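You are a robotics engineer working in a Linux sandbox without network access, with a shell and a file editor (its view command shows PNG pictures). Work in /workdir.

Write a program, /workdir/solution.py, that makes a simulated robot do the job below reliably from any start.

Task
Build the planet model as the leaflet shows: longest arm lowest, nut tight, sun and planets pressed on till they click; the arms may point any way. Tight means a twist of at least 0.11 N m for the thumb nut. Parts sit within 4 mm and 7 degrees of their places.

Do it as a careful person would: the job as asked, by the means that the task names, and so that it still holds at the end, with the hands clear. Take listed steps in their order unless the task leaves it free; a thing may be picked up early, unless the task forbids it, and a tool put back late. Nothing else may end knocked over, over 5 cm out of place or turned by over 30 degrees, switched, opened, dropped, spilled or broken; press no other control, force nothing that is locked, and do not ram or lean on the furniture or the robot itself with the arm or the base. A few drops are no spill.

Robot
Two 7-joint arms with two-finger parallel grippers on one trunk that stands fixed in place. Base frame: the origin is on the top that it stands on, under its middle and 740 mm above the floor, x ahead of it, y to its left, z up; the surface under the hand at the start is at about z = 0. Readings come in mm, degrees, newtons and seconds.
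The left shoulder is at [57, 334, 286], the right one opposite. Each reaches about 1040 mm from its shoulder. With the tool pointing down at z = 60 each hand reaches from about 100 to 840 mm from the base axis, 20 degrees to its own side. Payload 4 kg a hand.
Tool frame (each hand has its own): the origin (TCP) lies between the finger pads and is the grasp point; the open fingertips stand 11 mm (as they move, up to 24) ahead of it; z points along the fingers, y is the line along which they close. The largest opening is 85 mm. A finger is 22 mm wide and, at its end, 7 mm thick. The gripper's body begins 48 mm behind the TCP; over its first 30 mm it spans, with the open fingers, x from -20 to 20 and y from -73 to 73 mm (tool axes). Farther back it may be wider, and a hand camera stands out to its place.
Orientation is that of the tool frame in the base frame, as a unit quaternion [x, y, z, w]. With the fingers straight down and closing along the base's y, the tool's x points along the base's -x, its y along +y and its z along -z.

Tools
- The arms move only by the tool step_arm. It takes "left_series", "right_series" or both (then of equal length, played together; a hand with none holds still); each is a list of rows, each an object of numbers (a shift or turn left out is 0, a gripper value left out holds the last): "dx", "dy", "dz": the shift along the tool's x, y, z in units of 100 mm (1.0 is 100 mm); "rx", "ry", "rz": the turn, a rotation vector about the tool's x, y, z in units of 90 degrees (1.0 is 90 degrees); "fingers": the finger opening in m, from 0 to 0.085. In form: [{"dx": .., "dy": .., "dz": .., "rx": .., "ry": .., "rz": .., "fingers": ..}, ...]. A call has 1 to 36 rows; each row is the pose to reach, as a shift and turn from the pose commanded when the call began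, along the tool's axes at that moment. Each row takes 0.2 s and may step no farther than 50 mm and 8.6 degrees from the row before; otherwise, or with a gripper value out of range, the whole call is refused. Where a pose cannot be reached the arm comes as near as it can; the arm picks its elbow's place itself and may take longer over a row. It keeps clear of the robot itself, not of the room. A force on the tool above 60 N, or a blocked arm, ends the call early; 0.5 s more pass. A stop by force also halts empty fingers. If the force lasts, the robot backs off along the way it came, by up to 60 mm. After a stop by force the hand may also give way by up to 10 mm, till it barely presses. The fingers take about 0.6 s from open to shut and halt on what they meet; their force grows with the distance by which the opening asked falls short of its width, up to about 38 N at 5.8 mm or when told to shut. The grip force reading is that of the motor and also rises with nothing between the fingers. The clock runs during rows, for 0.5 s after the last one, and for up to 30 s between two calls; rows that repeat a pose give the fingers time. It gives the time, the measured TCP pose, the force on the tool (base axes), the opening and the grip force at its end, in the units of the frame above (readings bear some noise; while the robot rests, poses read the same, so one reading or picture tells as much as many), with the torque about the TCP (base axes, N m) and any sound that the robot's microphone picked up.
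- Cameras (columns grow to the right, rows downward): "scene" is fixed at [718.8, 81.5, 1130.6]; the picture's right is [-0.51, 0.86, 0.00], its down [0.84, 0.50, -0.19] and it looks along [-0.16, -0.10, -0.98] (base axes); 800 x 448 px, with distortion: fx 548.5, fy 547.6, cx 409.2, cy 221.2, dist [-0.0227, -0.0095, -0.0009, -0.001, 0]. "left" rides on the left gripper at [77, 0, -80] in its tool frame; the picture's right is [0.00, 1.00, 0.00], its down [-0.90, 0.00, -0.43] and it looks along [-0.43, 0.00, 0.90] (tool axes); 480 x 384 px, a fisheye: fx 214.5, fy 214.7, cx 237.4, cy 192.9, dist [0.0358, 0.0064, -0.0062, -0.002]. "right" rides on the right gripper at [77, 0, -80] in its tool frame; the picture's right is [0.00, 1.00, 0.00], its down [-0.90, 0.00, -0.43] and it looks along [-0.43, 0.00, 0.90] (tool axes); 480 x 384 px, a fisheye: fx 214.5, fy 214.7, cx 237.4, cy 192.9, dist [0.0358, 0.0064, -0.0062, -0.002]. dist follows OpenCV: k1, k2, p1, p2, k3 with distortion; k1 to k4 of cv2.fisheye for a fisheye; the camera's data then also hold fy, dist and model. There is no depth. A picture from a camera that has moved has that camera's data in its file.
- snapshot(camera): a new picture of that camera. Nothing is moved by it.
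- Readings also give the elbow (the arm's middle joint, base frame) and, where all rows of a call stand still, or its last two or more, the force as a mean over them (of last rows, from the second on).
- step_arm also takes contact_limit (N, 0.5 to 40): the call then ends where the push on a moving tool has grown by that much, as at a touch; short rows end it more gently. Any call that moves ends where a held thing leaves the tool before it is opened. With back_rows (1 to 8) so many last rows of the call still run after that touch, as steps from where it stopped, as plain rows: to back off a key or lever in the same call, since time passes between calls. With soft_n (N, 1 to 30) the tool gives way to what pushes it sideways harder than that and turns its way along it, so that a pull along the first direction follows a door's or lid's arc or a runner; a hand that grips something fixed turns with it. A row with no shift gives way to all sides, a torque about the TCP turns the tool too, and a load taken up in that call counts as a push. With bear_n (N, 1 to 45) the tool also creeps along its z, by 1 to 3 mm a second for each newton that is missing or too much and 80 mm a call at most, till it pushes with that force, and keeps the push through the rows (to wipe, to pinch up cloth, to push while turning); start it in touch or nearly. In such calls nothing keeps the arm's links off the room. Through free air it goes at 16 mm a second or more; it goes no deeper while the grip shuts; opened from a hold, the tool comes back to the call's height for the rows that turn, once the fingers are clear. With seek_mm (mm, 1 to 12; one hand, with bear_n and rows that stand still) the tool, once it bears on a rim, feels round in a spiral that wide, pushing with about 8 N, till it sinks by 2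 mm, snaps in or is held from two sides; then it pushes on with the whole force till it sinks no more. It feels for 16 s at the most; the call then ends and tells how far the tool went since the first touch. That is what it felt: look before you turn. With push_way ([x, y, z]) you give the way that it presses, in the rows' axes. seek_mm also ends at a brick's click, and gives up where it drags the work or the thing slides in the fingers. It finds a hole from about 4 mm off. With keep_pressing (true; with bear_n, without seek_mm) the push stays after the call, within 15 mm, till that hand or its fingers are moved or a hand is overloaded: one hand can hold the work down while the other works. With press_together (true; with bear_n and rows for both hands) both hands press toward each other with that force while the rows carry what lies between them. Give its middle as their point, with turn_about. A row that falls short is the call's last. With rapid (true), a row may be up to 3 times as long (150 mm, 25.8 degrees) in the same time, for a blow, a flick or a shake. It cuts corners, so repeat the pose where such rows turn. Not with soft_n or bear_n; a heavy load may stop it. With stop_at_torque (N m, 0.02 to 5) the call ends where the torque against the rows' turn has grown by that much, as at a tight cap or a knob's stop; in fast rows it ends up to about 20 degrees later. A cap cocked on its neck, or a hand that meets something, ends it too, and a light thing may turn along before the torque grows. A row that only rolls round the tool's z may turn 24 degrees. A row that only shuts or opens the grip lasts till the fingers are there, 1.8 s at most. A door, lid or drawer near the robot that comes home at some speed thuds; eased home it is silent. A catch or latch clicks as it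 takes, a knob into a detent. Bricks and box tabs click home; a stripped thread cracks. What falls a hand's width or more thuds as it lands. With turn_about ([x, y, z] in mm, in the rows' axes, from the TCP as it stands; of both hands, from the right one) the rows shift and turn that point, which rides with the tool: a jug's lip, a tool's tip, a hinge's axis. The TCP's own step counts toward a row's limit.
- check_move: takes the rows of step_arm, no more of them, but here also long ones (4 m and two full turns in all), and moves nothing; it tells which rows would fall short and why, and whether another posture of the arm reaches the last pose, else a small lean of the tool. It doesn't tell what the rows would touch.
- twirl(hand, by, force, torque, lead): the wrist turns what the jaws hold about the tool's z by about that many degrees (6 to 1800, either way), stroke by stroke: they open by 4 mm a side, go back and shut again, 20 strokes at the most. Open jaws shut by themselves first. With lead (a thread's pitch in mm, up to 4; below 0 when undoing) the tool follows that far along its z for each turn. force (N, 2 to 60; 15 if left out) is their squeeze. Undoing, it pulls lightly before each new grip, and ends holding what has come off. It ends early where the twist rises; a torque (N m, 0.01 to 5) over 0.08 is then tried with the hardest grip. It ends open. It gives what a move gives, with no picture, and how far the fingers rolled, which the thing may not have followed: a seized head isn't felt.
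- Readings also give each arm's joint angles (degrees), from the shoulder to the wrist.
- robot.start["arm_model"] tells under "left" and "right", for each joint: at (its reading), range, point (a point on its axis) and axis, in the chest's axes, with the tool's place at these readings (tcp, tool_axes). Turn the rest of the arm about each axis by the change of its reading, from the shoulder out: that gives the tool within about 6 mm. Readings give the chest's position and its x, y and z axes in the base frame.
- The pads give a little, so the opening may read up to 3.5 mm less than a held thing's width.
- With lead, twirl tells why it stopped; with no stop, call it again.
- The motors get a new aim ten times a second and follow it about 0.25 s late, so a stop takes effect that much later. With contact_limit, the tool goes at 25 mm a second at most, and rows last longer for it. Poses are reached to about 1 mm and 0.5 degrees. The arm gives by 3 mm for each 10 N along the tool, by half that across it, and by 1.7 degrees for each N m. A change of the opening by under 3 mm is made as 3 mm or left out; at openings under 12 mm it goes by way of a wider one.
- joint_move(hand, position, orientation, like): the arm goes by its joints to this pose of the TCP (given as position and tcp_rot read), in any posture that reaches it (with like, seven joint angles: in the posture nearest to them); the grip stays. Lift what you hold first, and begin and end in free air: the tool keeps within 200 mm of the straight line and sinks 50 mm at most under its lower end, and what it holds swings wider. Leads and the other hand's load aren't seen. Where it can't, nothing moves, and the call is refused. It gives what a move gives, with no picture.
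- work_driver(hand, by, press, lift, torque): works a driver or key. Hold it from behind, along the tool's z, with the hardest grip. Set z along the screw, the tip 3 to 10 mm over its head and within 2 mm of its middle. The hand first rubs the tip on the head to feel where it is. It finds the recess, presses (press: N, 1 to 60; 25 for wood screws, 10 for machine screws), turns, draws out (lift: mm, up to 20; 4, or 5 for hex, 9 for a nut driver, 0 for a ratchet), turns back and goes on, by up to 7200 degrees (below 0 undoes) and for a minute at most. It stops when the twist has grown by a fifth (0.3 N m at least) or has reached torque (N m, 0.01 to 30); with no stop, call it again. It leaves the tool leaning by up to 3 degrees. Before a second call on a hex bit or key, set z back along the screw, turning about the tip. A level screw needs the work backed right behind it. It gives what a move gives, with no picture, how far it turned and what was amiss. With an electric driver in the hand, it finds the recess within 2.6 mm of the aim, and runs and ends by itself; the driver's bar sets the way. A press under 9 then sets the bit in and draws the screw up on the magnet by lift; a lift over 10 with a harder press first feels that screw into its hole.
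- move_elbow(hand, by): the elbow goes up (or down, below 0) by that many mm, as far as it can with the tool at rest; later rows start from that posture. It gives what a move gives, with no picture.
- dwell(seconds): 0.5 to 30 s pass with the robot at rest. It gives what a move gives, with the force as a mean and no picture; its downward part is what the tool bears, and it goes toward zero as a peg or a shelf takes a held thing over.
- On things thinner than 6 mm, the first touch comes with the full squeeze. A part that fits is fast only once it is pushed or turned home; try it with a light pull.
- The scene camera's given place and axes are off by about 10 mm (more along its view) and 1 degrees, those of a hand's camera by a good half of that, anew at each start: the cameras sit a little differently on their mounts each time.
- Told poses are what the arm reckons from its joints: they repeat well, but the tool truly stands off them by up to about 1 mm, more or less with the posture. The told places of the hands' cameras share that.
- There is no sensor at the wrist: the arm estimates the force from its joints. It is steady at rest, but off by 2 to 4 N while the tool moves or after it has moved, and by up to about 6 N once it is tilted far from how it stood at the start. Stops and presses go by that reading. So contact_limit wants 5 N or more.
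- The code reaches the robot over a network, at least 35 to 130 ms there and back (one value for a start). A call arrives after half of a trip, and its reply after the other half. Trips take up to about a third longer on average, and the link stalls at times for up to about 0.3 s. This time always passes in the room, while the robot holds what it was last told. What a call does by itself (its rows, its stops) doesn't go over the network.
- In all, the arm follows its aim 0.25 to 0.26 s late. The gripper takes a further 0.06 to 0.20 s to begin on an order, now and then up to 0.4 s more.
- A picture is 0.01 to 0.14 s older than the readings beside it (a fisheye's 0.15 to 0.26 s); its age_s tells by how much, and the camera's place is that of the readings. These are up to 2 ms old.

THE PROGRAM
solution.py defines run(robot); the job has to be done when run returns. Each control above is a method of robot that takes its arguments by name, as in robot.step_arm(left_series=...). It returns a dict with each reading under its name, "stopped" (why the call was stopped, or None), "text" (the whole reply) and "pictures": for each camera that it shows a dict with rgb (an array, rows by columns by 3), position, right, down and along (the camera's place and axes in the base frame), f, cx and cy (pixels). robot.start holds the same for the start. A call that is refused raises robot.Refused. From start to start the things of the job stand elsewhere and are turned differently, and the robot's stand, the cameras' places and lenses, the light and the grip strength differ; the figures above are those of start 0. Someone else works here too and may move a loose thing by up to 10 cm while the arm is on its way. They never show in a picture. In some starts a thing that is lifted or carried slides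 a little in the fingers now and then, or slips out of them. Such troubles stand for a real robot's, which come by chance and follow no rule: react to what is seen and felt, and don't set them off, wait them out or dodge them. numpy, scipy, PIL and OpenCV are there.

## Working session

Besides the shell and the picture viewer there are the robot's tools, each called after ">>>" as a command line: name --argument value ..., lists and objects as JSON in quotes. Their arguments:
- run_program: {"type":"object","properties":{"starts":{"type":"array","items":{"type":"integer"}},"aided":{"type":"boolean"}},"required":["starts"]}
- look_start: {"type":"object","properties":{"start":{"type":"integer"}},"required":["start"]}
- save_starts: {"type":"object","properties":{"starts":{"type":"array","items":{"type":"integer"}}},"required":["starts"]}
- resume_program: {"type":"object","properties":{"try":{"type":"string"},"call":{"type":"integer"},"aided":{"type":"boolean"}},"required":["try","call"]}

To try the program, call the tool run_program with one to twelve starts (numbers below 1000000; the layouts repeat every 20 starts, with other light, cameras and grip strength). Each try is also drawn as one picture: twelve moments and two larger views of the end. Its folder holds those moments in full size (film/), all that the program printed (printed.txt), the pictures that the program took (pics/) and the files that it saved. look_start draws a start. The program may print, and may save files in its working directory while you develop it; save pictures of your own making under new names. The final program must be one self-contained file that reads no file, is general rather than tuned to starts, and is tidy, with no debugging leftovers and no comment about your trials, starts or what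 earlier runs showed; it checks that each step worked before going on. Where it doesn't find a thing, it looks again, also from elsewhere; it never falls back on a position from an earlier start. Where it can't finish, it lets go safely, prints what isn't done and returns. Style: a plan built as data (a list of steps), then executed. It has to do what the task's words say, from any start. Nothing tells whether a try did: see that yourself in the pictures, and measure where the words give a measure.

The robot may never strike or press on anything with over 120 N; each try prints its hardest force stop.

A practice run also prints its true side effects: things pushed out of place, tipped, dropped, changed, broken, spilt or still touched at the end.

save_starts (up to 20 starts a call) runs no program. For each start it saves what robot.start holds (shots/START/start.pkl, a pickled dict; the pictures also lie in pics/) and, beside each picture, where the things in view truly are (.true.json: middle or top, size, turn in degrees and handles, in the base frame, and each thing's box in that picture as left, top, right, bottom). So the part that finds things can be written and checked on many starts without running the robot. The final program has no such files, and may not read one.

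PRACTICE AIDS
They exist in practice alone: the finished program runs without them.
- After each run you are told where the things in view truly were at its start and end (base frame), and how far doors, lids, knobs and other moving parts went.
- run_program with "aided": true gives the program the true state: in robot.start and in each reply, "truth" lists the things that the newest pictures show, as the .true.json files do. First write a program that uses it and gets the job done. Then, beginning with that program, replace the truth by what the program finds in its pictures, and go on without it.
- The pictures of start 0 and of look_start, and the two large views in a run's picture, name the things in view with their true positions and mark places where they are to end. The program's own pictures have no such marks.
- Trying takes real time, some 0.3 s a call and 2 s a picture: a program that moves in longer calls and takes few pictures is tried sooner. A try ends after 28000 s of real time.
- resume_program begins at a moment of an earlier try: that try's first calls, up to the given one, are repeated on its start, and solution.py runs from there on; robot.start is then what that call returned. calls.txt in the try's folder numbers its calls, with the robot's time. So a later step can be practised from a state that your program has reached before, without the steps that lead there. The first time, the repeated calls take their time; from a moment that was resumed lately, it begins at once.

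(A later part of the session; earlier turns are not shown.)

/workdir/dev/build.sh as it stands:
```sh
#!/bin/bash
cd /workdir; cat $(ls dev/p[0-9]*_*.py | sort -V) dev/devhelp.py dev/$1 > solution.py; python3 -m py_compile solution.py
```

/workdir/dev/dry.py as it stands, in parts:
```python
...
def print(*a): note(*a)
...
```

>>> resume_program --try "037_start124" --call 567

```text
start 124: the program ran to its end; ended at 957 s after 118 calls; force stops 0; side effects: none; picture: runs/038_start124/film.png
truly, at the start (base frame, mm): planet model base middle [480.0, 80.0, 74.0], turned 90.0 degrees; planet arm middle [379.0, -185.0, 52.0], turned 90.0 degrees; planet arm middle [437.0, -151.0, 47.0], turned -90.0 degrees; planet arm middle [563.0, -386.0, 35.0], turned -21.0 degrees; planet arm middle [553.0, -119.0, 38.0], turned -90.0 degrees; planet arm middle [611.0, -241.0, 34.0], turned 90.0 degrees; planet arm middle [212.0, 339.0, 21.0], turned 130.0 degrees; planet arm middle [370.0, 471.0, 25.0], turned 95.0 degrees; planet arm middle [654.0, -67.0, 19.0], turned -114.0 degrees; brass collar middle [564.0, 356.0, 14.0], turned 130.0 degrees; model neptune ball middle [375.0, 338.0, 18.0], turned 114.0 degrees; model uranus ball middle [586.0, 413.0, 18.0], turned -57.0 degrees; model saturn ball middle [416.0, 232.0, 20.0], turned 75.0 degrees; model jupiter ball middle [649.0, 82.0, 23.0], turned -54.0 degrees; model mars ball middle [457.0, 409.0, 15.0], turned -77.0 degrees; model earth ball middle [280.0, 220.0, 9.0], turned -136.0 degrees
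truly, at the end (base frame, mm): planet model base middle [480.0, 80.0, 74.0], turned 90.0 degrees; planet arm middle [496.0, 172.0, 72.0], turned 80.0 degrees; planet arm middle [450.0, 5.0, 76.0], turned -112.0 degrees; planet arm middle [421.0, 107.0, 81.0], turned 156.0 degrees; planet arm middle [492.0, 33.0, 85.0], turned -76.0 degrees; planet arm middle [454.0, 55.0, 90.0], turned -137.0 degrees; planet arm middle [505.0, 90.0, 94.0], turned 23.0 degrees; planet arm middle [463.0, 84.0, 99.0], turned 168.0 degrees; planet arm middle [484.0, 73.0, 103.0], turned -64.0 degrees; brass collar middle [480.0, 80.0, 106.0], turned 117.0 degrees; model neptune ball middle [375.0, 338.0, 18.0], turned 114.0 degrees; model uranus ball middle [586.0, 413.0, 18.0], turned -57.0 degrees; model saturn ball middle [416.0, 232.0, 20.0], turned 75.0 degrees; model jupiter ball middle [649.0, 82.0, 23.0], turned -54.0 degrees; model mars ball middle [457.0, 409.0, 15.0], turned -77.0 degrees; model earth ball middle [280.0, 220.0, 9.0], turned -136.0 degrees
957 end 118 calls 16 views
```

```bash
cd /workdir; grep -v "^[0-9]* *#\|view \|keys" runs/038_start124/log.txt | cut -c1-200
```

```text
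0 STEP 7 put the Mercury arm on the post after call 567
0   = is_on  Mercury arm -> False  (0.0s)
0  > pick Mercury arm
0  > locate Mercury arm
0   = choose_grasp  Mercury arm -> [34.82 right <[658.1 -63.1  30.3] tilt168@126 x@-129> 50.00]  (0.2s)
816    search Mercury arm scores  q None
816   = locate  Mercury arm -> [v0 v1] <[671.5 -58.2  23.8] tilt90@-19 x@-109> (2.2s)
816   = choose_grasp  Mercury arm -> [8.04 right <[671.5 -58.2  55.8] tilt180@0 x@-109> 9.10]  (0.0s)
838   = pick  Mercury arm -> None <[-0.3  0.  31.9] tilt90@-90 x@0>8.9 (2.4s)
840   = fit_in_hand Mercury arm v3 -> 0.77 <[-0.4  0.  31.3] tilt89@-90 x@0> (0.0s)
840   = best_goal  Mercury arm [[126.21 <[479.5  80.   96.2] tilt0@0 x@0>] [124.00 <[479.5  80.   96.2] tilt0@0 x@4>] [121.97 <[479.5  80.   96.2] tilt0@0 x@8>] [120.17 <[479.5  80.   96.2] tilt0@0 x@
840  > set_down Mercury arm
840   = choose_grasp  Mercury arm -> [52.16 right <[ 517.4 -135.6   45. ] tilt154@-104 x@-32> 50.00]  (0.3s)
840   = choose_grasp  Mercury arm -> [44.79 left <[ 520.8 -137.1   42.7] tilt150@-123 x@-87> 50.00]  (0.2s)
840   = choose_grasp  Mercury arm -> [55.13 right <[ 475.5 -173.8   45.8] tilt159@-54 x@-3> 50.00]  (0.4s)
840   = choose_grasp  Mercury arm -> [32.00 left <[ 485.5 -169.4   39.5] tilt139@-116 x@-85> 50.00]  (0.1s)
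864   = set_down  Mercury arm -> None <[ 480.5 -179.8   27.3] tilt40@64 x@-41> (1.8s)
864  > pick Mercury arm
864  > locate Mercury arm
864   = choose_grasp  Mercury arm -> [24.00 left <[ 485.3 -169.8   40.3] tilt140@-116 x@-85> 50.00]  (0.1s)
883    search Mercury arm scores 0.77 q 0.80 <[ 477.6 -187.8   12.9] tilt0@130 x@-47>
883   = locate  Mercury arm -> [v4 v5] <[ 477.6 -187.8   12.9] tilt0@130 x@-47> (0.9s)
883   = choose_grasp  Mercury arm -> [16.43 right <[ 477.5 -187.7   30. ] tilt180@-50 x@-47> 50.00]  (0.1s)
903   = pick  Mercury arm -> None <[ 0.3 -0.  17.4] tilt179@46 x@-0>50.0 (1.2s)
904   = fit_in_hand Mercury arm v7 -> 0.80 <[-0.   0.1 17. ] tilt178@8 x@1> (0.0s)
904   = best_goal  Mercury arm [[126.21 <[479.5  80.   96.2] tilt0@0 x@0>] [124.00 <[479.5  80.   96.2] tilt0@0 x@4>] [121.97 <[479.5  80.   96.2] tilt0@0 x@8>] [120.17 <[479.5  80.   96.2] tilt0@0 x@
904  > thread_on Mercury arm
909   = fit_in_hand Mercury arm v8 -> 0.80 <[ 0.   0.  17.3] tilt178@5 x@1> (0.0s)
909   = measure_post  [v8] -> 1.70 [481.06  80.61   0.  ] (0.0s)
915   = thread_on  Mercury arm <[479.5  80.   96.2] tilt0@0 x@-64> -> None  (0.3s)
919  > confirm Mercury arm
920   = shows_at Mercury arm [v9] <[481.1  80.6  96.2] tilt0@0 x@-64> -> True  (0.0s)
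920   = confirm  Mercury arm right -> None  (0.0s)
920 STEP 8 put the collar on the post after call 656
920   = is_on  collar -> False  (0.0s)
920  > pick collar
920  > locate collar
920   = choose_grasp  collar -> [10.00 left <[564.1 355.8  33.3] tilt180@0 x@-24> 21.60]  (0.0s)
933    search collar scores 0.94 q 0.95 <[564.4 355.2  14.4] tilt0@-30 x@0>
933   = locate  collar -> [v10 v11] <[564.4 355.2  14.4] tilt0@-30 x@0> (0.5s)
933   = choose_grasp  collar -> [4.32 left <[564.4 355.2  33.6] tilt180@0 x@-15> 21.60]  (0.3s)
942   = pick  collar -> None <[-0.1  0.  19.7] tilt180@173 x@-15>21.5 (0.9s)
943   = fit_in_hand collar v13 -> 0.79 <[-0.9  0.  18.8] tilt179@178 x@-15> (0.0s)
943   = best_goal  collar [[-1.31 <[481.1  80.6 125.8] tilt0@0 x@0>] [-2.14 <[481.1  80.6 125.8] tilt0@0 x@10>] [-2.98 <[481.1  80.6 125.8] tilt0@0 x@20>] [-3.81 <[481.1  80.6 125.8] tilt0@0 x@30>] [-
943  > thread_on collar
948   = fit_in_hand collar v14 -> 0.77 <[-0.8  0.  18.8] tilt180@50 x@-15> (0.0s)
948   = measure_post  [v14] -> 1.26 [480.12  79.77   0.  ] (0.0s)
952   = thread_on  collar <[481.1  80.6 125.8] tilt0@0 x@-20> -> None  (0.2s)
956  > confirm collar
957   = shows_at collar [v15] <[480.1  79.8 106.8] tilt0@0 x@-20> -> True  (0.0s)
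957       quality 0.72 <[480.5  79.5 106. ] tilt0@-10 x@-20>
957   = shows_at collar [v15] <[480.1  79.8 106.8] tilt0@0 x@-20> -> True  (0.0s)
957   = confirm  collar left -> None  (0.0s)
957 PRINT end 118 calls 16 views
```

```bash
cd /workdir/dev; awk 'length>120{print FILENAME": "FNR}' p[0-9]*_*.py; grep -n "print" p[0-9]*_*.py; (OMP_NUM_THREADS=1 timeout 500 python3 /tmp/stock.py '037*' 2>&1 | tail -30) & (OMP_NUM_THREADS=1 timeout 550 python3 dry.py 0 2>&1 | tail -5); wait
```

```text
p9_build.py:461:        print(f"  {trouble}")
p9_build.py:491:        print("done:", steps.pop(0)[0])
p9_build.py:494:        print("NOT done:", words)
0 OK t1457 cpu27 {} j6=16(stock) miss=0(end) wall=87(Earth) arms=131(Uranus)
037_start122 [] 19s
037_start124 [] 19s
037_start126 [] 23s
037_start127 [] 23s
037_start130 [] 17s
037_start132 ['Jupiter arm e9 a0'] 18s
037_start133 [] 16s
037_start135 [] 16s
037_start137 [] 18s
037_start139 [] 20s
```

```bash
cd /workdir/dev; ./build.sh e0.py; cp ../solution.py old/solution_039.py; df -h /workdir | tail -1
```

```text
/dev/vda        252G  8.6G   73G  11% /
```

>>> run_program --starts '[140,141,143,144,145,146,148,149,152,157]'

```text
start 140: the program ran to its end; ended at 1805 s after 1178 calls; force stops 0; side effects: none; picture: runs/039_start140/film.png
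truly, at the start (base frame, mm): planet model base middle [480.0, -20.0, 74.0], turned 90.0 degrees; planet arm middle [379.0, -285.0, 52.0], turned 90.0 degrees; planet arm middle [437.0, -251.0, 47.0], turned -90.0 degrees; planet arm middle [458.0, -476.0, 43.0], turned -88.0 degrees; planet arm middle [553.0, -219.0, 38.0], turned -90.0 degrees; planet arm middle [611.0, -341.0, 34.0], turned 90.0 degrees; planet arm middle [367.0, 196.0, 29.0], turned 126.0 degrees; planet arm middle [355.0, 361.0, 25.0], turned -177.0 degrees; planet arm middle [660.0, -85.0, 18.0], turned 75.0 degrees; brass collar middle [521.0, 395.0, 10.0], turned -6.0 degrees; model neptune ball middle [408.0, 306.0, 18.0], turned 17.0 degrees; model uranus ball middle [580.0, 107.0, 18.0], turned -58.0 degrees; model saturn ball middle [466.0, 228.0, 20.0], turned 94.0 degrees; model jupiter ball middle [640.0, 140.0, 23.0], turned -119.0 degrees; model mars ball middle [309.0, -83.0, 7.0], turned 132.0 degrees; model earth ball middle [367.0, -100.0, 17.0], turned 157.0 degrees
truly, at the end (base frame, mm): planet model base middle [480.0, -21.0, 74.0], turned 90.0 degrees; planet arm middle [508.0, 68.0, 72.0], turned 72.0 degrees; planet arm middle [460.0, -99.0, 76.0], turned -104.0 degrees; planet arm middle [424.0, 13.0, 81.0], turned 148.0 degrees; planet arm middle [495.0, -67.0, 85.0], turned -72.0 degrees; planet arm middle [444.0, -17.0, 90.0], turned 173.0 degrees; planet arm middle [474.0, 5.0, 94.0], turned 103.0 degrees; planet arm middle [475.0, -38.0, 99.0], turned -105.0 degrees; planet arm middle [488.0, -20.0, 103.0], turned 5.0 degrees; brass collar middle [480.0, -21.0, 106.0], turned 89.0 degrees; model neptune ball middle [542.0, 175.0, 120.0], turned -121.0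 degrees; model uranus ball middle [435.0, -196.0, 120.0], turned 83.0 degrees; model saturn ball middle [352.0, 58.0, 122.0], turned 132.0 degrees; model jupiter ball middle [517.0, -131.0, 125.0], turned 35.0 degrees; model mars ball middle [389.0, -10.0, 117.0], turned 144.0 degrees; model earth ball middle [464.0, 50.0, 119.0], turned -32.0 degrees
1805 end 1178 calls 181 views

start 141: the program ran to its end; ended at 2060 s after 1379 calls; force stops 0; side effects: none; picture: runs/039_start141/film.png
truly, at the start (base frame, mm): planet model base middle [447.0, -1.0, 74.0], turned -39.0 degrees; planet arm middle [208.0, -116.0, 52.0], turned 45.0 degrees; planet arm middle [273.0, -133.0, 47.0], turned -135.0 degrees; planet arm middle [270.0, -217.0, 43.0], turned 45.0 degrees; planet arm middle [378.0, -192.0, 38.0], turned -135.0 degrees; planet arm middle [171.0, -378.0, 26.0], turned -133.0 degrees; planet arm middle [510.0, 186.0, 29.0], turned 45.0 degrees; planet arm middle [462.0, 361.0, 17.0], turned 16.0 degrees; planet arm middle [510.0, -145.0, 20.0], turned 45.0 degrees; brass collar middle [703.0, 242.0, 14.0], turned 114.0 degrees; model neptune ball middle [510.0, 117.0, 18.0], turned -44.0 degrees; model uranus ball middle [635.0, -61.0, 18.0], turned 19.0 degrees; model saturn ball middle [616.0, 265.0, 20.0], turned 114.0 degrees; model jupiter ball middle [771.0, 170.0, 23.0], turned 20.0 degrees; model mars ball middle [367.0, 95.0, 15.0], turned 172.0 degrees; model earth ball middle [666.0, 335.0, 17.0], turned 55.0 degrees
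truly, at the end (base frame, mm): planet model base middle [447.0, -1.0, 74.0], turned -40.0 degrees; planet arm middle [531.0, 37.0, 72.0], turned 24.0 degrees; planet arm middle [370.0, -29.0, 76.0], turned -160.0 degrees; planet arm middle [381.0, 3.0, 81.0], turned 176.0 degrees; planet arm middle [416.0, -40.0, 85.0], turned -128.0 degrees; planet arm middle [481.0, 10.0, 90.0], turned 19.0 degrees; planet arm middle [420.0, -4.0, 94.0], turned -174.0 degrees; planet arm middle [450.0, 16.0, 99.0], turned 80.0 degrees; planet arm middle [450.0, -9.0, 103.0], turned -67.0 degrees; brass collar middle [447.0, -2.0, 106.0], turned -49.0 degrees; model neptune ball middle [633.0, 83.0, 120.0], turned -34.0 degrees; model uranus ball middle [276.0, -63.0, 120.0], turned 59.0 degrees; model saturn ball middle [297.0, 9.0, 122.0], turned 104.0 degrees; model jupiter ball middle [375.0, -93.0, 125.0], turned 70.0 degrees; model mars ball middle [533.0, 29.0, 117.0], turned 11.0 degrees; model earth ball middle [374.0, -9.0, 119.0], turned -86.0 degrees
2060 end 1379 calls 195 views

start 143: the program ran to its end; ended at 1801 s after 1228 calls; force stops 0; side effects: none; picture: runs/039_start143/film.png
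truly, at the start (base frame, mm): planet model base middle [469.0, -29.0, 74.0], turned -173.0 degrees; planet arm middle [379.0, -285.0, 52.0], turned 90.0 degrees; planet arm middle [437.0, -251.0, 47.0], turned -90.0 degrees; planet arm middle [480.0, -503.0, 38.0], turned -70.0 degrees; planet arm middle [553.0, -219.0, 38.0], turned -90.0 degrees; planet arm middle [596.0, -392.0, 34.0], turned -70.0 degrees; planet arm middle [379.0, 142.0, 29.0], turned 90.0 degrees; planet arm middle [251.0, 264.0, 17.0], turned -127.0 degrees; planet arm middle [634.0, -203.0, 20.0], turned -153.0 degrees; brass collar middle [481.0, 96.0, 14.0], turned -86.0 degrees; model neptune ball middle [366.0, 367.0, 18.0], turned -73.0 degrees; model uranus ball middle [631.0, 2.0, 18.0], turned 93.0 degrees; model saturn ball middle [444.0, 180.0, 20.0], turned -138.0 degrees; model jupiter ball middle [616.0, -80.0, 23.0], turned -115.0 degrees; model mars ball middle [355.0, 268.0, 15.0], turned -55.0 degrees; model earth ball middle [414.0, 361.0, 17.0], turned -69.0 degrees
truly, at the end (base frame, mm): planet model base middle [469.0, -29.0, 74.0], turned -173.0 degrees; planet arm middle [486.0, -120.0, 72.0], turned -80.0 degrees; planet arm middle [451.0, -108.0, 76.0], turned -103.0 degrees; planet arm middle [411.0, 1.0, 81.0], turned 153.0 degrees; planet arm middle [422.0, -40.0, 85.0], turned -166.0 degrees; planet arm middle [476.0, -65.0, 90.0], turned -79.0 degrees; planet arm middle [448.0, -12.0, 94.0], turned 142.0 degrees; planet arm middle [487.0, -26.0, 99.0], turned 10.0 degrees; planet arm middle [463.0, -35.0, 103.0], turned -134.0 degrees; brass collar middle [469.0, -29.0, 106.0], turned 36.0 degrees; model neptune ball middle [507.0, -230.0, 120.0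], turned -43.0 degrees; model uranus ball middle [429.0, -205.0, 120.0], turned -157.0 degrees; model saturn ball middle [335.0, 38.0, 122.0], turned 124.0 degrees; model jupiter ball middle [357.0, -56.0, 125.0], turned -43.0 degrees; model mars ball middle [487.0, -119.0, 117.0], turned -145.0 degrees; model earth ball middle [412.0, 17.0, 119.0], turned 123.0 degrees
1801 end 1228 calls 183 views

start 144: the program ran to its end; ended at 1832 s after 1256 calls; force stops 0; side effects: none; picture: runs/039_start144/film.png
truly, at the start (base frame, mm): planet model base middle [480.0, 80.0, 74.0], turned 90.0 degrees; planet arm middle [379.0, -185.0, 52.0], turned 90.0 degrees; planet arm middle [437.0, -151.0, 47.0], turned -90.0 degrees; planet arm middle [563.0, -386.0, 35.0], turned -21.0 degrees; planet arm middle [553.0, -119.0, 38.0], turned -90.0 degrees; planet arm middle [611.0, -242.0, 34.0], turned 90.0 degrees; planet arm middle [212.0, 339.0, 21.0], turned 130.0 degrees; planet arm middle [371.0, 471.0, 25.0], turned 95.0 degrees; planet arm middle [654.0, -67.0, 19.0], turned -114.0 degrees; brass collar middle [564.0, 356.0, 14.0], turned 130.0 degrees; model neptune ball middle [375.0, 338.0, 18.0], turned 114.0 degrees; model uranus ball middle [586.0, 413.0, 18.0], turned -57.0 degrees; model saturn ball middle [416.0, 232.0, 20.0], turned 75.0 degrees; model jupiter ball middle [649.0, 82.0, 23.0], turned -54.0 degrees; model mars ball middle [457.0, 409.0, 15.0], turned -77.0 degrees; model earth ball middle [280.0, 220.0, 9.0], turned -136.0 degrees
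truly, at the end (base frame, mm): planet model base middle [480.0, 80.0, 74.0], turned 90.0 degrees; planet arm middle [503.0, 170.0, 72.0], turned 76.0 degrees; planet arm middle [455.0, 3.0, 76.0], turned -108.0 degrees; planet arm middle [421.0, 107.0, 81.0], turned 155.0 degrees; planet arm middle [498.0, 34.0, 85.0], turned -69.0 degrees; planet arm middle [454.0, 54.0, 90.0], turned -136.0 degrees; planet arm middle [488.0, 105.0, 94.0], turned 73.0 degrees; planet arm middle [497.0, 75.0, 99.0], turned -17.0 degrees; planet arm middle [472.0, 82.0, 103.0], turned 167.0 degrees; brass collar middle [480.0, 80.0, 106.0], turned 82.0 degrees; model neptune ball middle [531.0, 278.0, 120.0], turned 103.0 degrees; model uranus ball middle [424.0, -93.0, 120.0], turned -58.0 degrees; model saturn ball middle [344.0, 142.0, 122.0], turned 3.0 degrees; model jupiter ball middle [522.0, -29.0, 125.0], turned 86.0 degrees; model mars ball middle [414.0, 15.0, 117.0], turned 104.0 degrees; model earth ball middle [501.0, 150.0, 119.0], turned 114.0 degrees
660   the fingers shut to 46 mm instead of holding Mercury arm
756   nut has been moved
1832 end 1256 calls 184 views

start 145: the program ran to its end; ended at 1689 s after 1130 calls; force stops 0; side effects: none; picture: runs/039_start145/film.png
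truly, at the start (base frame, mm): planet model base middle [467.0, 71.0, 74.0], turned 45.0 degrees; planet arm middle [208.0, -45.0, 52.0], turned 45.0 degrees; planet arm middle [273.0, -62.0, 47.0], turned -135.0 degrees; planet arm middle [270.0, -147.0, 43.0], turned 45.0 degrees; planet arm middle [378.0, -121.0, 38.0], turned -135.0 degrees; planet arm middle [188.0, -292.0, 26.0], turned 156.0 degrees; planet arm middle [483.0, 269.0, 29.0], turned -139.0 degrees; planet arm middle [648.0, 392.0, 25.0], turned -128.0 degrees; planet arm middle [500.0, -132.0, 20.0], turned -29.0 degrees; brass collar middle [764.0, 236.0, 14.0], turned -109.0 degrees; model neptune ball middle [548.0, 349.0, 18.0], turned 177.0 degrees; model uranus ball middle [628.0, 47.0, 18.0], turned 1.0 degrees; model saturn ball middle [392.0, 210.0, 13.0], turned -159.0 degrees; model jupiter ball middle [585.0, -14.0, 23.0], turned 116.0 degrees; model mars ball middle [708.0, 347.0, 15.0], turned -143.0 degrees; model earth ball middle [612.0, 232.0, 17.0], turned -2.0 degrees
truly, at the end (base frame, mm): planet model base middle [467.0, 71.0, 74.0], turned 45.0 degrees; planet arm middle [513.0, -9.0, 72.0], turned -60.0 degrees; planet arm middle [391.0, 43.0, 76.0], turned -160.0 degrees; planet arm middle [499.0, 128.0, 81.0], turned 60.0 degrees; planet arm middle [437.0, 33.0, 85.0], turned -128.0 degrees; planet arm middle [475.0, 35.0, 90.0], turned -77.0 degrees; planet arm middle [441.0, 79.0, 94.0], turned 163.0 degrees; planet arm middle [481.0, 80.0, 99.0], turned 32.0 degrees; planet arm middle [462.0, 63.0, 103.0], turned -119.0 degrees; brass collar middle [467.0, 71.0, 106.0], turned 74.0 degrees; model neptune ball middle [570.0, -106.0, 120.0], turned -3.0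 degrees; model uranus ball middle [297.0, 9.0, 120.0], turned -159.0 degrees; model saturn ball middle [542.0, 201.0, 122.0], turned 133.0 degrees; model jupiter ball middle [395.0, -20.0, 125.0], turned -144.0 degrees; model mars ball middle [487.0, -19.0, 117.0], turned -24.0 degrees; model earth ball middle [397.0, 92.0, 119.0], turned -46.0 degrees
549   the fingers shut to 0 mm instead of holding Mercury arm
1689 end 1130 calls 174 views

start 146: the program ran to its end; ended at 2026 s after 1398 calls; force stops 0; side effects: none; picture: runs/039_start146/film.png
truly, at the start (base frame, mm): planet model base middle [426.0, 11.0, 74.0], turned 44.0 degrees; planet arm middle [206.0, -108.0, 52.0], turned 45.0 degrees; planet arm middle [271.0, -125.0, 47.0], turned -135.0 degrees; planet arm middle [269.0, -210.0, 43.0], turned 45.0 degrees; planet arm middle [376.0, -184.0, 38.0], turned -135.0 degrees; planet arm middle [252.0, -363.0, 34.0], turned -178.0 degrees; planet arm middle [522.0, 213.0, 29.0], turned -52.0 degrees; planet arm middle [610.0, 358.0, 24.0], turned -61.0 degrees; planet arm middle [621.0, -97.0, 17.0], turned -79.0 degrees; brass collar middle [589.0, -29.0, 14.0], turned -16.0 degrees; model neptune ball middle [715.0, 308.0, 18.0], turned 179.0 degrees; model uranus ball middle [696.0, 83.0, 18.0], turned -123.0 degrees; model saturn ball middle [667.0, 233.0, 20.0], turned -18.0 degrees; model jupiter ball middle [619.0, 100.0, 23.0], turned 18.0 degrees; model mars ball middle [462.0, 383.0, 7.0], turned 83.0 degrees; model earth ball middle [531.0, 102.0, 17.0], turned -143.0 degrees
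truly, at the end (base frame, mm): planet model base middle [426.0, 11.0, 74.0], turned 44.0 degrees; planet arm middle [472.0, -69.0, 72.0], turned -60.0 degrees; planet arm middle [354.0, -25.0, 76.0], turned -153.0 degrees; planet arm middle [438.0, 76.0, 81.0], turned 80.0 degrees; planet arm middle [400.0, -30.0, 85.0], turned -122.0 degrees; planet arm middle [446.0, -19.0, 90.0], turned -57.0 degrees; planet arm middle [415.0, 36.0, 94.0], turned 114.0 degrees; planet arm middle [409.0, 8.0, 99.0], turned -166.0 degrees; planet arm middle [434.0, 14.0, 103.0], turned 12.0 degrees; brass collar middle [426.0, 12.0, 106.0], turned 22.0 degrees; model neptune ball middle [528.0, -166.0, 120.0], turned -84.0 degrees; model uranus ball middle [265.0, -71.0, 120.0], turned -113.0 degrees; model saturn ball middle [453.0, 159.0, 122.0], turned -72.0 degrees; model jupiter ball middle [365.0, -87.0, 125.0], turned 167.0 degrees; model mars ball middle [476.0, -65.0, 117.0], turned 151.0 degrees; model earth ball middle [396.0, 78.0, 119.0], turned 165.0 degrees
349   the left hand did not get there: stopped in row 1 (left hand): the held thing left the tool; the commanded pose is now the measured one
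350   Saturn arm slipped out of the fingers
1766   Neptune did not find its pin
2026 end 1398 calls 194 views

start 148: the program ran to its end; ended at 1956 s after 1344 calls; force stops 0; side effects: none; picture: runs/039_start148/film.png
truly, at the start (base frame, mm): planet model base middle [480.0, -20.0, 74.0], turned 90.0 degrees; planet arm middle [379.0, -285.0, 52.0], turned 90.0 degrees; planet arm middle [437.0, -251.0, 47.0], turned -90.0 degrees; planet arm middle [426.0, -475.0, 35.0], turned -165.0 degrees; planet arm middle [566.0, -205.0, 38.0], turned -10.0 degrees; planet arm middle [579.0, -289.0, 34.0], turned 177.0 degrees; planet arm middle [379.0, 142.0, 29.0], turned 90.0 degrees; planet arm middle [314.0, 277.0, 21.0], turned -139.0 degrees; planet arm middle [613.0, -49.0, 20.0], turned 92.0 degrees; brass collar middle [543.0, 200.0, 14.0], turned 37.0 degrees; model neptune ball middle [421.0, 250.0, 18.0], turned 165.0 degrees; model uranus ball middle [532.0, 315.0, 18.0], turned 156.0 degrees; model saturn ball middle [418.0, 336.0, 20.0], turned 124.0 degrees; model jupiter ball middle [474.0, 365.0, 23.0], turned 89.0 degrees; model mars ball middle [433.0, 135.0, 15.0], turned -87.0 degrees; model earth ball middle [331.0, -49.0, 9.0], turned 24.0 degrees
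truly, at the end (base frame, mm): planet model base middle [480.0, -20.0, 74.0], turned 90.0 degrees; planet arm middle [415.0, -86.0, 72.0], turned -135.0 degrees; planet arm middle [451.0, -96.0, 76.0], turned -111.0 degrees; planet arm middle [419.0, 1.0, 81.0], turned 161.0 degrees; planet arm middle [491.0, -68.0, 85.0], turned -78.0 degrees; planet arm middle [459.0, -50.0, 90.0], turned -127.0 degrees; planet arm middle [499.0, 0.0, 94.0], turned 48.0 degrees; planet arm middle [463.0, -19.0, 99.0], turned 178.0 degrees; planet arm middle [486.0, -27.0, 103.0], turned -50.0 degrees; brass collar middle [481.0, -20.0, 106.0], turned -11.0 degrees; model neptune ball middle [336.0, -165.0, 120.0], turned 145.0 degrees; model uranus ball middle [416.0, -189.0, 120.0], turned -13.0 degrees; model saturn ball middle [338.0, 28.0, 122.0], turned 124.0 degrees; model jupiter ball middle [505.0, -134.0, 125.0], turned -179.0 degrees; model mars ball middle [426.0, -94.0, 117.0], turned 25.0 degrees; model earth ball middle [530.0, 34.0, 119.0], turned 61.0 degrees
434   Earth arm caught on the post, 37 mm above its place
459   the fingers shut to 15 mm instead of holding Earth arm
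489   the fingers shut to 15 mm instead of holding Earth arm
1956 end 1344 calls 202 views

start 149: the program ran to its end; ended at 2182 s after 1475 calls; force stops 0; side effects: none; picture: runs/039_start149/film.png
truly, at the start (base frame, mm): planet model base middle [467.0, 0.0, 74.0], turned 45.0 degrees; planet arm middle [208.0, -116.0, 52.0], turned 45.0 degrees; planet arm middle [273.0, -133.0, 47.0], turned -135.0 degrees; planet arm middle [270.0, -217.0, 43.0], turned 45.0 degrees; planet arm middle [378.0, -192.0, 38.0], turned -135.0 degrees; planet arm middle [279.0, -308.0, 34.0], turned -141.0 degrees; planet arm middle [436.0, 166.0, 29.0], turned 46.0 degrees; planet arm middle [622.0, 277.0, 25.0], turned -50.0 degrees; planet arm middle [632.0, -80.0, 19.0], turned -135.0 degrees; brass collar middle [819.0, 189.0, 14.0], turned 53.0 degrees; model neptune ball middle [666.0, 335.0, 18.0], turned 159.0 degrees; model uranus ball middle [773.0, 296.0, 9.0], turned -59.0 degrees; model saturn ball middle [517.0, 220.0, 20.0], turned 16.0 degrees; model jupiter ball middle [537.0, -130.0, 23.0], turned -147.0 degrees; model mars ball middle [528.0, 99.0, 15.0], turned 51.0 degrees; model earth ball middle [475.0, 359.0, 9.0], turned -178.0 degrees
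truly, at the end (base frame, mm): planet model base middle [467.0, 0.0, 74.0], turned 45.0 degrees; planet arm middle [374.0, 6.0, 72.0], turned 176.0 degrees; planet arm middle [393.0, -32.0, 76.0], turned -156.0 degrees; planet arm middle [407.0, 26.0, 81.0], turned 157.0 degrees; planet arm middle [441.0, -41.0, 85.0], turned -123.0 degrees; planet arm middle [431.0, -6.0, 90.0], turned -171.0 degrees; planet arm middle [455.0, 24.0, 94.0], turned 118.0 degrees; planet arm middle [484.0, 5.0, 99.0], turned 16.0 degrees; planet arm middle [468.0, -8.0, 103.0], turned -83.0 degrees; brass collar middle [467.0, 0.0, 106.0], turned 40.0 degrees; model neptune ball middle [263.0, 12.0, 120.0], turned 159.0 degrees; model uranus ball middle [302.0, -73.0, 120.0], turned -11.0 degrees; model saturn ball middle [329.0, 59.0, 122.0], turned -94.0 degrees; model jupiter ball middle [405.0, -97.0, 125.0], turned 13.0 degrees; model mars ball middle [376.0, -15.0, 117.0], turned 31.0 degrees; model earth ball middle [433.0, 65.0, 119.0], turned -116.0 degrees
545   the fingers shut to 54 mm instead of holding Venus arm
1263   Venus slipped out of the fingers
1265   the left hand did not get there: stopped in row 2 (left hand): the held thing left the tool; the commanded pose is now the measured one
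2182 end 1475 calls 210 views

start 152: the program ran to its end; ended at 1841 s after 1323 calls; force stops 0; side effects: none; picture: runs/039_start152/film.png
truly, at the start (base frame, mm): planet model base middle [480.0, 80.0, 74.0], turned 90.0 degrees; planet arm middle [379.0, -185.0, 52.0], turned 90.0 degrees; planet arm middle [437.0, -151.0, 47.0], turned -90.0 degrees; planet arm middle [495.0, -213.0, 43.0], turned 90.0 degrees; planet arm middle [621.0, -222.0, 48.0], turned -157.0 degrees; planet arm middle [614.0, -380.0, 26.0], turned -24.0 degrees; planet arm middle [379.0, 242.0, 29.0], turned 90.0 degrees; planet arm middle [290.0, 301.0, 17.0], turned -4.0 degrees; planet arm middle [647.0, -64.0, 22.0], turned 170.0 degrees; brass collar middle [525.0, 282.0, 14.0], turned -88.0 degrees; model neptune ball middle [449.0, 360.0, 18.0], turned 150.0 degrees; model uranus ball middle [639.0, 262.0, 18.0], turned -32.0 degrees; model saturn ball middle [239.0, 400.0, 12.0], turned 1.0 degrees; model jupiter ball middle [605.0, 318.0, 23.0], turned 147.0 degrees; model mars ball middle [372.0, 455.0, 15.0], turned 90.0 degrees; model earth ball middle [430.0, 210.0, 17.0], turned -163.0 degrees
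truly, at the end (base frame, mm): planet model base middle [480.0, 80.0, 74.0], turned 90.0 degrees; planet arm middle [516.0, -5.0, 72.0], turned -67.0 degrees; planet arm middle [446.0, 7.0, 76.0], turned -115.0 degrees; planet arm middle [425.0, 45.0, 81.0], turned -147.0 degrees; planet arm middle [500.0, 36.0, 85.0], turned -66.0 degrees; planet arm middle [464.0, 48.0, 90.0], turned -117.0 degrees; planet arm middle [455.0, 89.0, 94.0], turned 161.0 degrees; planet arm middle [498.0, 78.0, 99.0], turned -8.0 degrees; planet arm middle [480.0, 89.0, 103.0], turned 91.0 degrees; brass collar middle [480.0, 80.0, 106.0], turned -11.0 degrees; model neptune ball middle [560.0, -109.0, 120.0], turned -110.0 degrees; model uranus ball middle [405.0, -84.0, 120.0], turned -112.0 degrees; model saturn ball middle [354.0, -1.0, 122.0], turned -76.0 degrees; model jupiter ball middle [527.0, -26.0, 125.0], turned -51.0 degrees; model mars ball middle [439.0, -2.0, 117.0], turned -158.0 degrees; model earth ball middle [411.0, 104.0, 119.0], turned 178.0 degrees
265   Uranus arm caught on the post, 81 mm above its place
305   Uranus arm caught on the post, 64 mm above its place
1841 end 1323 calls 191 views

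start 157: the program ran to its end; ended at 1780 s after 1155 calls; force stops 0; side effects: none; picture: runs/039_start157/film.png
truly, at the start (base frame, mm): planet model base middle [480.0, -20.0, 74.0], turned 90.0 degrees; planet arm middle [379.0, -285.0, 52.0], turned 90.0 degrees; planet arm middle [437.0, -251.0, 47.0], turned -90.0 degrees; planet arm middle [494.0, -464.0, 43.0], turned -65.0 degrees; planet arm middle [553.0, -219.0, 38.0], turned -90.0 degrees; planet arm middle [611.0, -342.0, 34.0], turned 90.0 degrees; planet arm middle [379.0, 142.0, 29.0], turned 90.0 degrees; planet arm middle [379.0, 277.0, 25.0], turned 90.0 degrees; planet arm middle [622.0, -218.0, 20.0], turned -90.0 degrees; brass collar middle [477.0, 293.0, 14.0], turned 113.0 degrees; model neptune ball middle [375.0, 349.0, 18.0], turned -165.0 degrees; model uranus ball middle [497.0, 243.0, 18.0], turned 78.0 degrees; model saturn ball middle [344.0, 46.0, 20.0], turned -138.0 degrees; model jupiter ball middle [590.0, 323.0, 23.0], turned 69.0 degrees; model mars ball middle [281.0, 270.0, 7.0], turned -21.0 degrees; model earth ball middle [351.0, -118.0, 17.0], turned 43.0 degrees
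truly, at the end (base frame, mm): planet model base middle [480.0, -20.0, 74.0], turned 90.0 degrees; planet arm middle [565.0, -58.0, 72.0], turned -24.0 degrees; planet arm middle [456.0, -97.0, 76.0], turned -107.0 degrees; planet arm middle [544.0, -7.0, 81.0], turned 12.0 degrees; planet arm middle [492.0, -67.0, 85.0], turned -76.0 degrees; planet arm middle [444.0, -29.0, 90.0], turned -166.0 degrees; planet arm middle [471.0, 5.0, 94.0], turned 109.0 degrees; planet arm middle [496.0, -26.0, 99.0], turned -19.0 degrees; planet arm middle [471.0, -19.0, 103.0], turned 171.0 degrees; brass collar middle [480.0, -21.0, 106.0], turned -54.0 degrees; model neptune ball middle [667.0, -103.0, 120.0], turned -166.0 degrees; model uranus ball middle [426.0, -193.0, 120.0], turned -102.0 degrees; model saturn ball middle [626.0, 10.0, 122.0], turned -98.0 degrees; model jupiter ball middle [508.0, -133.0, 125.0], turned 141.0 degrees; model mars ball middle [391.0, -43.0, 117.0], turned -110.0 degrees; model earth ball middle [455.0, 49.0, 119.0], turned 76.0 degrees
834   Mercury has been moved
1780 end 1155 calls 179 views
```

```bash
cd /workdir; ls runs/039_start140/film; python3 -c "
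from PIL import Image
im=Image.open('runs/039_start140/film.png');print(im.size)"; cat dev/mont.py; cd dev; python3 rel.py '039' | tail -40; python3 pt.py 039 | tail -100
```

```text
00_0s.png
01_51s.png
02_95s.png
03_164s.png
04_257s.png
05_402s.png
06_615s.png
07_866s.png
08_1067s.png
09_1246s.png
10_1533s.png
11_1805s.png
(1280, 1000)
import cv2,numpy as np,sys
def mont(ims,out,cols=3,scale=1.0,labels=None):
    ims=[cv2.imread(i) if isinstance(i,str) else i for i in ims]
    ims=[cv2.resize(i,None,fx=scale,fy=scale,interpolation=cv2.INTER_CUBIC) for i in ims]
    h=max(i.shape[0] for i in ims);w=max(i.shape[1] for i in ims)
    rows=(len(ims)+cols-1)//cols
    M=np.zeros((rows*h,cols*w,3),np.uint8)
    for k,i in enumerate(ims):
        if i.ndim==2:i=np.dstack([i]*3)
        M[k//cols*h:k//cols*h+i.shape[0],k%cols*w:k%cols*w+i.shape[1]]=i
        if labels: cv2.putText(M,str(labels[k]),(k%cols*w+3,k//cols*h+14),0,0.45,(255,255,0),1,cv2.LINE_AA)
    cv2.imwrite(out,M)
if __name__=='__main__':
    import os
    mont(sys.argv[4:],sys.argv[1],int(sys.argv[2]),float(sys.argv[3]),[os.path.basename(a) for a in sys.argv[4:]])
Jupiter 039_start143 z1.6 dF [-0.6 -0.7  0.5] dp [-0.7  0.1 -0.2] done: press Jupiter on
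Jupiter 039_start143 z1.8 dF [1.2 0.1 1.8] dp [ 0.2  0.1 -0.4] done: press Jupiter on
Neptune 039_start140 z-0.1 dF [-3.  -1.3  0.1] dp [-0.3  0.7  2.3] done: press Neptune on
Neptune 039_start140 z1.2 dF [-2.4 -0.9 -1. ] dp [-0.3 -0.4  0.4] done: press Neptune on
Neptune 039_start140 z2.2 dF [-1.3 -0.8 -0.9] dp [-0.3 -0.5 -0.1] done: press Neptune on
Neptune 039_start140 z1.6 dF [ 2.3 -1.9 -1.5] dp [0.1 0.4 0.4] done: press Neptune on
Neptune 039_start140 z2.1 dF [ 2.8 -1.3  0.2] dp [ 0.2  0.2 -0.1] done: press Neptune on
Neptune 039_start146 z0.9 dF [-7.4  1.2 -1.2] dp [-1.3  0.3  2.6]   Neptune did not find its pin
Neptune 039_start146 z3.1 dF [-5.9  0.4 -2.2] dp [-1.2 -0.2 -0.2]   Neptune did not find its pin
Neptune 039_start146 z3.5 dF [-2.7  0.4 -2.6] dp [-1.1  0.4 -1.4]   Neptune did not find its pin
Neptune 039_start146 z2.9 dF [ 6.4 -1.1  1.1] dp [-2.6  0.5 18.5]   Neptune did not find its pin
Neptune 039_start146 z2.1 dF [ 6.6 -1.3  3.7] dp [-0.5  0.9 22.2]   Neptune did not find its pin
Neptune 039_start146 z1.5 dF [ 0.8 -0.1  1.5] dp [-0.8  0.1 -0.4] done: press Neptune on
Saturn 039_start140 z-0.8 dF [ 3.8  1.9 -0.2] dp [-0.5  1.3  2.5] done: press Saturn on
Saturn 039_start140 z1.7 dF [3.7 0.6 1.5] dp [ 0.5 -0.6  0.2] done: press Saturn on
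Saturn 039_start140 z1.7 dF [0.1 1.1 0.6] dp [ 1.5 -0.8 -0.7] done: press Saturn on
Saturn 039_start140 z1.9 dF [-11.5   0.4  -7.3] dp [ 1.5  1.1 -1.1] done: press Saturn on
Saturn 039_start140 z1.0 dF [-10.   -0.   -5.5] dp [ 0.4  0.8 -0.3] done: press Saturn on
Saturn 039_start146 z1.1 dF [-0.7 -0.1  0.7] dp [0. 0. 0.] done: press Saturn on
Saturn 039_start157 z0.5 dF [ 2.3 -1.4  0.7] dp [-0.2 -0.4  1.2] done: press Saturn on
Saturn 039_start157 z1.7 dF [2.7 0.1 1. ] dp [ 1.  -0.6 -0.7] done: press Saturn on
Saturn 039_start157 z1.7 dF [-0.3  1.   1. ] dp [ 1.1  0.8 -0.6] done: press Saturn on
Saturn 039_start157 z1.0 dF [-1.6  0.5  0.3] dp [0.5 0.2 0.1] done: press Saturn on
Neptune s140 g180 4N:-0.9 8N:-2.4 S4N:-8.4 12N:-10.1
Neptune s141 g180 2N:-3.8 7N:-5.5 11N:-7.5!
Neptune s143 g170 4N:-3.0 7N:-5.2 10N:-7.5!
Neptune s144 g180 2N:-2.7!
Neptune s145 g180 0N:-4.9!
Neptune s146 g180 2N:2.0 7N:-0.9 S8N:-10.0 3N:-101.8
Neptune s146 g180 4N:-3.6 8N:-5.0 11N:-6.1
Neptune s148 g180 4N:-4.1 7N:-6.1 10N:-8.1!
Neptune s149 g180 0N:-0.6 7N:-6.0!
Neptune s152 g180 2N:-2.6 7N:-4.8 10N:-6.9!
Neptune s157 g160 2N:-4.5!
Uranus s140 g180 4N:-4.1!
Uranus s141 g180 4N:-3.6 7N:-5.7!
Uranus s143 g180 3N:-3.0 7N:-4.8 12N:-6.9!
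Uranus s144 g180 2N:-2.6 7N:-3.9 11N:-6.6!
Uranus s145 g180 0N:-2.9 8N:-5.6 12N:-7.3!
Uranus s146 g180 4N:-2.8 8N:-4.2 12N:-6.4!
Uranus s148 g180 2N:-2.7 9N:-4.3 12N:-5.7 14N:-7.3!
Uranus s149 g180 0N:-0.5 7N:-5.4!
Uranus s152 g180 -1N:-4.8!
Uranus s157 g180 3N:-3.6 7N:-4.8 11N:-6.6 13N:-8.1!
Saturn s140 g180 3N:0.6 8N:-2.6 11N:-4.2 14N:-6.0 18N:-8.5 20N:-10.8
Saturn s141 g177 4N:-0.7 8N:-1.8 10N:-4.4 17N:-5.9 20N:-6.6 21N:-8.1!
Saturn s143 g180 2N:0.8 7N:-2.4 11N:-4.8!
Saturn s144 g179 1N:2.0 6N:-1.8 11N:-3.7!
Saturn s145 g173 1N:0.5 8N:-2.5 13N:-4.2 15N:-5.8 19N:-7.5!
Saturn s146 g178 4N:-2.1 9N:-3.8 12N:-4.6 16N:-5.7 20N:-6.5 21N:-6.9
Saturn s148 g178 2N:0.8 7N:-2.1 11N:-3.5 16N:-4.9 20N:-6.5!
Saturn s149 g177 2N:-0.2 7N:-2.2 12N:-4.0 15N:-6.5 18N:-8.2!
Saturn s152 g178 2N:-0.1 8N:-2.0 12N:-3.4 17N:-4.4 19N:-6.1!
Saturn s157 g177 3N:-1.4 8N:-2.7 12N:-4.1 16N:-5.7 19N:-7.1 21N:-7.6
Jupiter s140 g180 2N:1.3 7N:0.4 S10N:-0.5 11N:-1.8!
Jupiter s141 g170 3N:-1.0 7N:-2.5 12N:-4.1!
Jupiter s143 g180 3N:1.0 8N:-1.0 12N:-1.9 16N:-3.3 21N:-4.2 23N:-4.8
Jupiter s144 g180 2N:-0.3 8N:-1.2 12N:-2.6 16N:-3.4 20N:-4.6!
Jupiter s145 g180 2N:-0.4 8N:-1.8 12N:-2.9 17N:-4.0 19N:-5.2!
Jupiter s146 g180 5N:-1.0 8N:-2.0 12N:-2.6 16N:-3.6 19N:-5.1!
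Jupiter s148 g180 1N:-0.7 8N:-2.6 12N:-3.8!
Jupiter s149 g180 1N:0.9 9N:-1.8 11N:-2.7 17N:-4.1 18N:-4.9!
Jupiter s152 g180 0N:-0.7 8N:-2.2 13N:-3.2 16N:-4.2 20N:-5.4!
Jupiter s157 g180 3N:-1.0 8N:-2.4 12N:-3.0 16N:-4.5 20N:-5.4 24N:-6.8!
Mars s140 g180 1N:-0.4 9N:-2.0 13N:-3.2!
Mars s141 g180 4N:-2.2 7N:-3.2 12N:-4.7!
Mars s143 g180 2N:-0.7 7N:-1.9 12N:-3.4!
Mars s144 g180 4N:-0.3 8N:-1.1 13N:-2.7!
Mars s145 g180 -1N:-2.7!
Mars s146 g160 4N:1.1 8N:0.1 12N:-1.5!
Mars s148 g180 2N:4.8 8N:3.6 S2N:-1.6!
Mars s149 g180 3N:-1.6!
Mars s152 g180 1N:-0.4!
Mars s157 g180 4N:-0.1 9N:-2.0 12N:-3.2!
Earth s140 g180 -1N:3.2 9N:2.4 S1N:-2.9!
Earth s141 g180 3N:-0.1!
Earth s143 g180 0N:0.4!
Earth s144 g180 2N:-0.3 7N:-1.8!
Earth s145 g180 1N:-0.5 6N:-3.1!
Earth s146 g180 4N:0.5 9N:-0.7 11N:-1.6!
Earth s148 g180 4N:0.0 8N:-0.7 12N:-1.5 17N:-2.7!
Earth s149 g180 2N:1.4 9N:-0.6!
Earth s152 g180 1N:1.7 6N:-1.2!
Earth s157 g180 3N:1.3 9N:0.6 11N:-0.8!
Venus s140 g180 4N:6.8 8N:5.7 S4N:0.0!
Venus s141 g170 3N:1.6 10N:0.4 12N:-1.0!
Venus s143 g180 -1N:0.8!
Venus s144 g180 3N:1.3 9N:0.2 13N:-1.0!
Venus s145 g180 3N:0.5 7N:-1.2!
Venus s146 g180 4N:0.9 9N:0.1 13N:-0.9!
Venus s148 g180 1N:1.5 9N:0.3 10N:-0.7!
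Venus s149 g180 2N:8.3 9N:7.5 S2N:9.3!
Venus s152 g180 0N:1.2 9N:-0.7!
Venus s157 g180 1N:-0.6 9N:-2.7 12N:-3.4!
Mercury s140 g180 5N:0.2 8N:-0.3 13N:-1.2 18N:-2.2!
Mercury s141 g180 0N:-1.1!
Mercury s143 g180 1N:1.6 7N:-0.1!
Mercury s144 g180 0N:4.3 9N:3.6 S2N:-0.8!
Mercury s145 g170 1N:1.4 9N:-0.1!
Mercury s146 g180 2N:-1.2!
Mercury s148 g180 1N:0.6 6N:-0.8!
Mercury s149 g180 1N:-0.2 8N:-1.2 11N:-2.1!
Mercury s152 g180 1N:5.4 9N:4.9 S1N:-0.6!
Mercury s157 g180 0N:2.6 10N:-1.2 13N:-2.2!
sun s140 g180 2N:1.1 8N:0.8 13N:0.7 15N:0.5 20N:0.2 24N:-0.9!
sun s141 g180 1N:1.2 8N:0.9 13N:0.8 17N:0.8 19N:0.7 24N:-0.1!
sun s143 g180 -2N:11.3 2N:1.2 12N:0.8 16N:-0.0 20N:-0.0 24N:-1.0!
sun s144 g180 3N:1.3 9N:1.2 13N:1.1 16N:1.1 21N:1.0 24N:1.0 27N:0.9 34N:-0.2!
sun s145 g180 2N:0.3 10N:0.1 13N:0.1 16N:-0.0 20N:-1.1!
sun s146 g170 3N:1.5 10N:1.2 13N:1.1 17N:0.3 21N:0.0 24N:-0.7!
sun s148 g180 1N:1.1 9N:0.9 13N:0.9 16N:0.9 21N:0.8 24N:0.7 29N:-0.2!
sun s149 g160 1N:0.6 8N:0.4 13N:0.4 17N:0.3 20N:0.2 24N:-0.0 28N:-0.8!
sun s152 g180 -1N:0.8 9N:0.5 12N:0.5 17N:0.4 19N:-0.5!
sun s157 g180 1N:0.9 9N:0.7 14N:0.6 16N:0.5 19N:-0.6!
```

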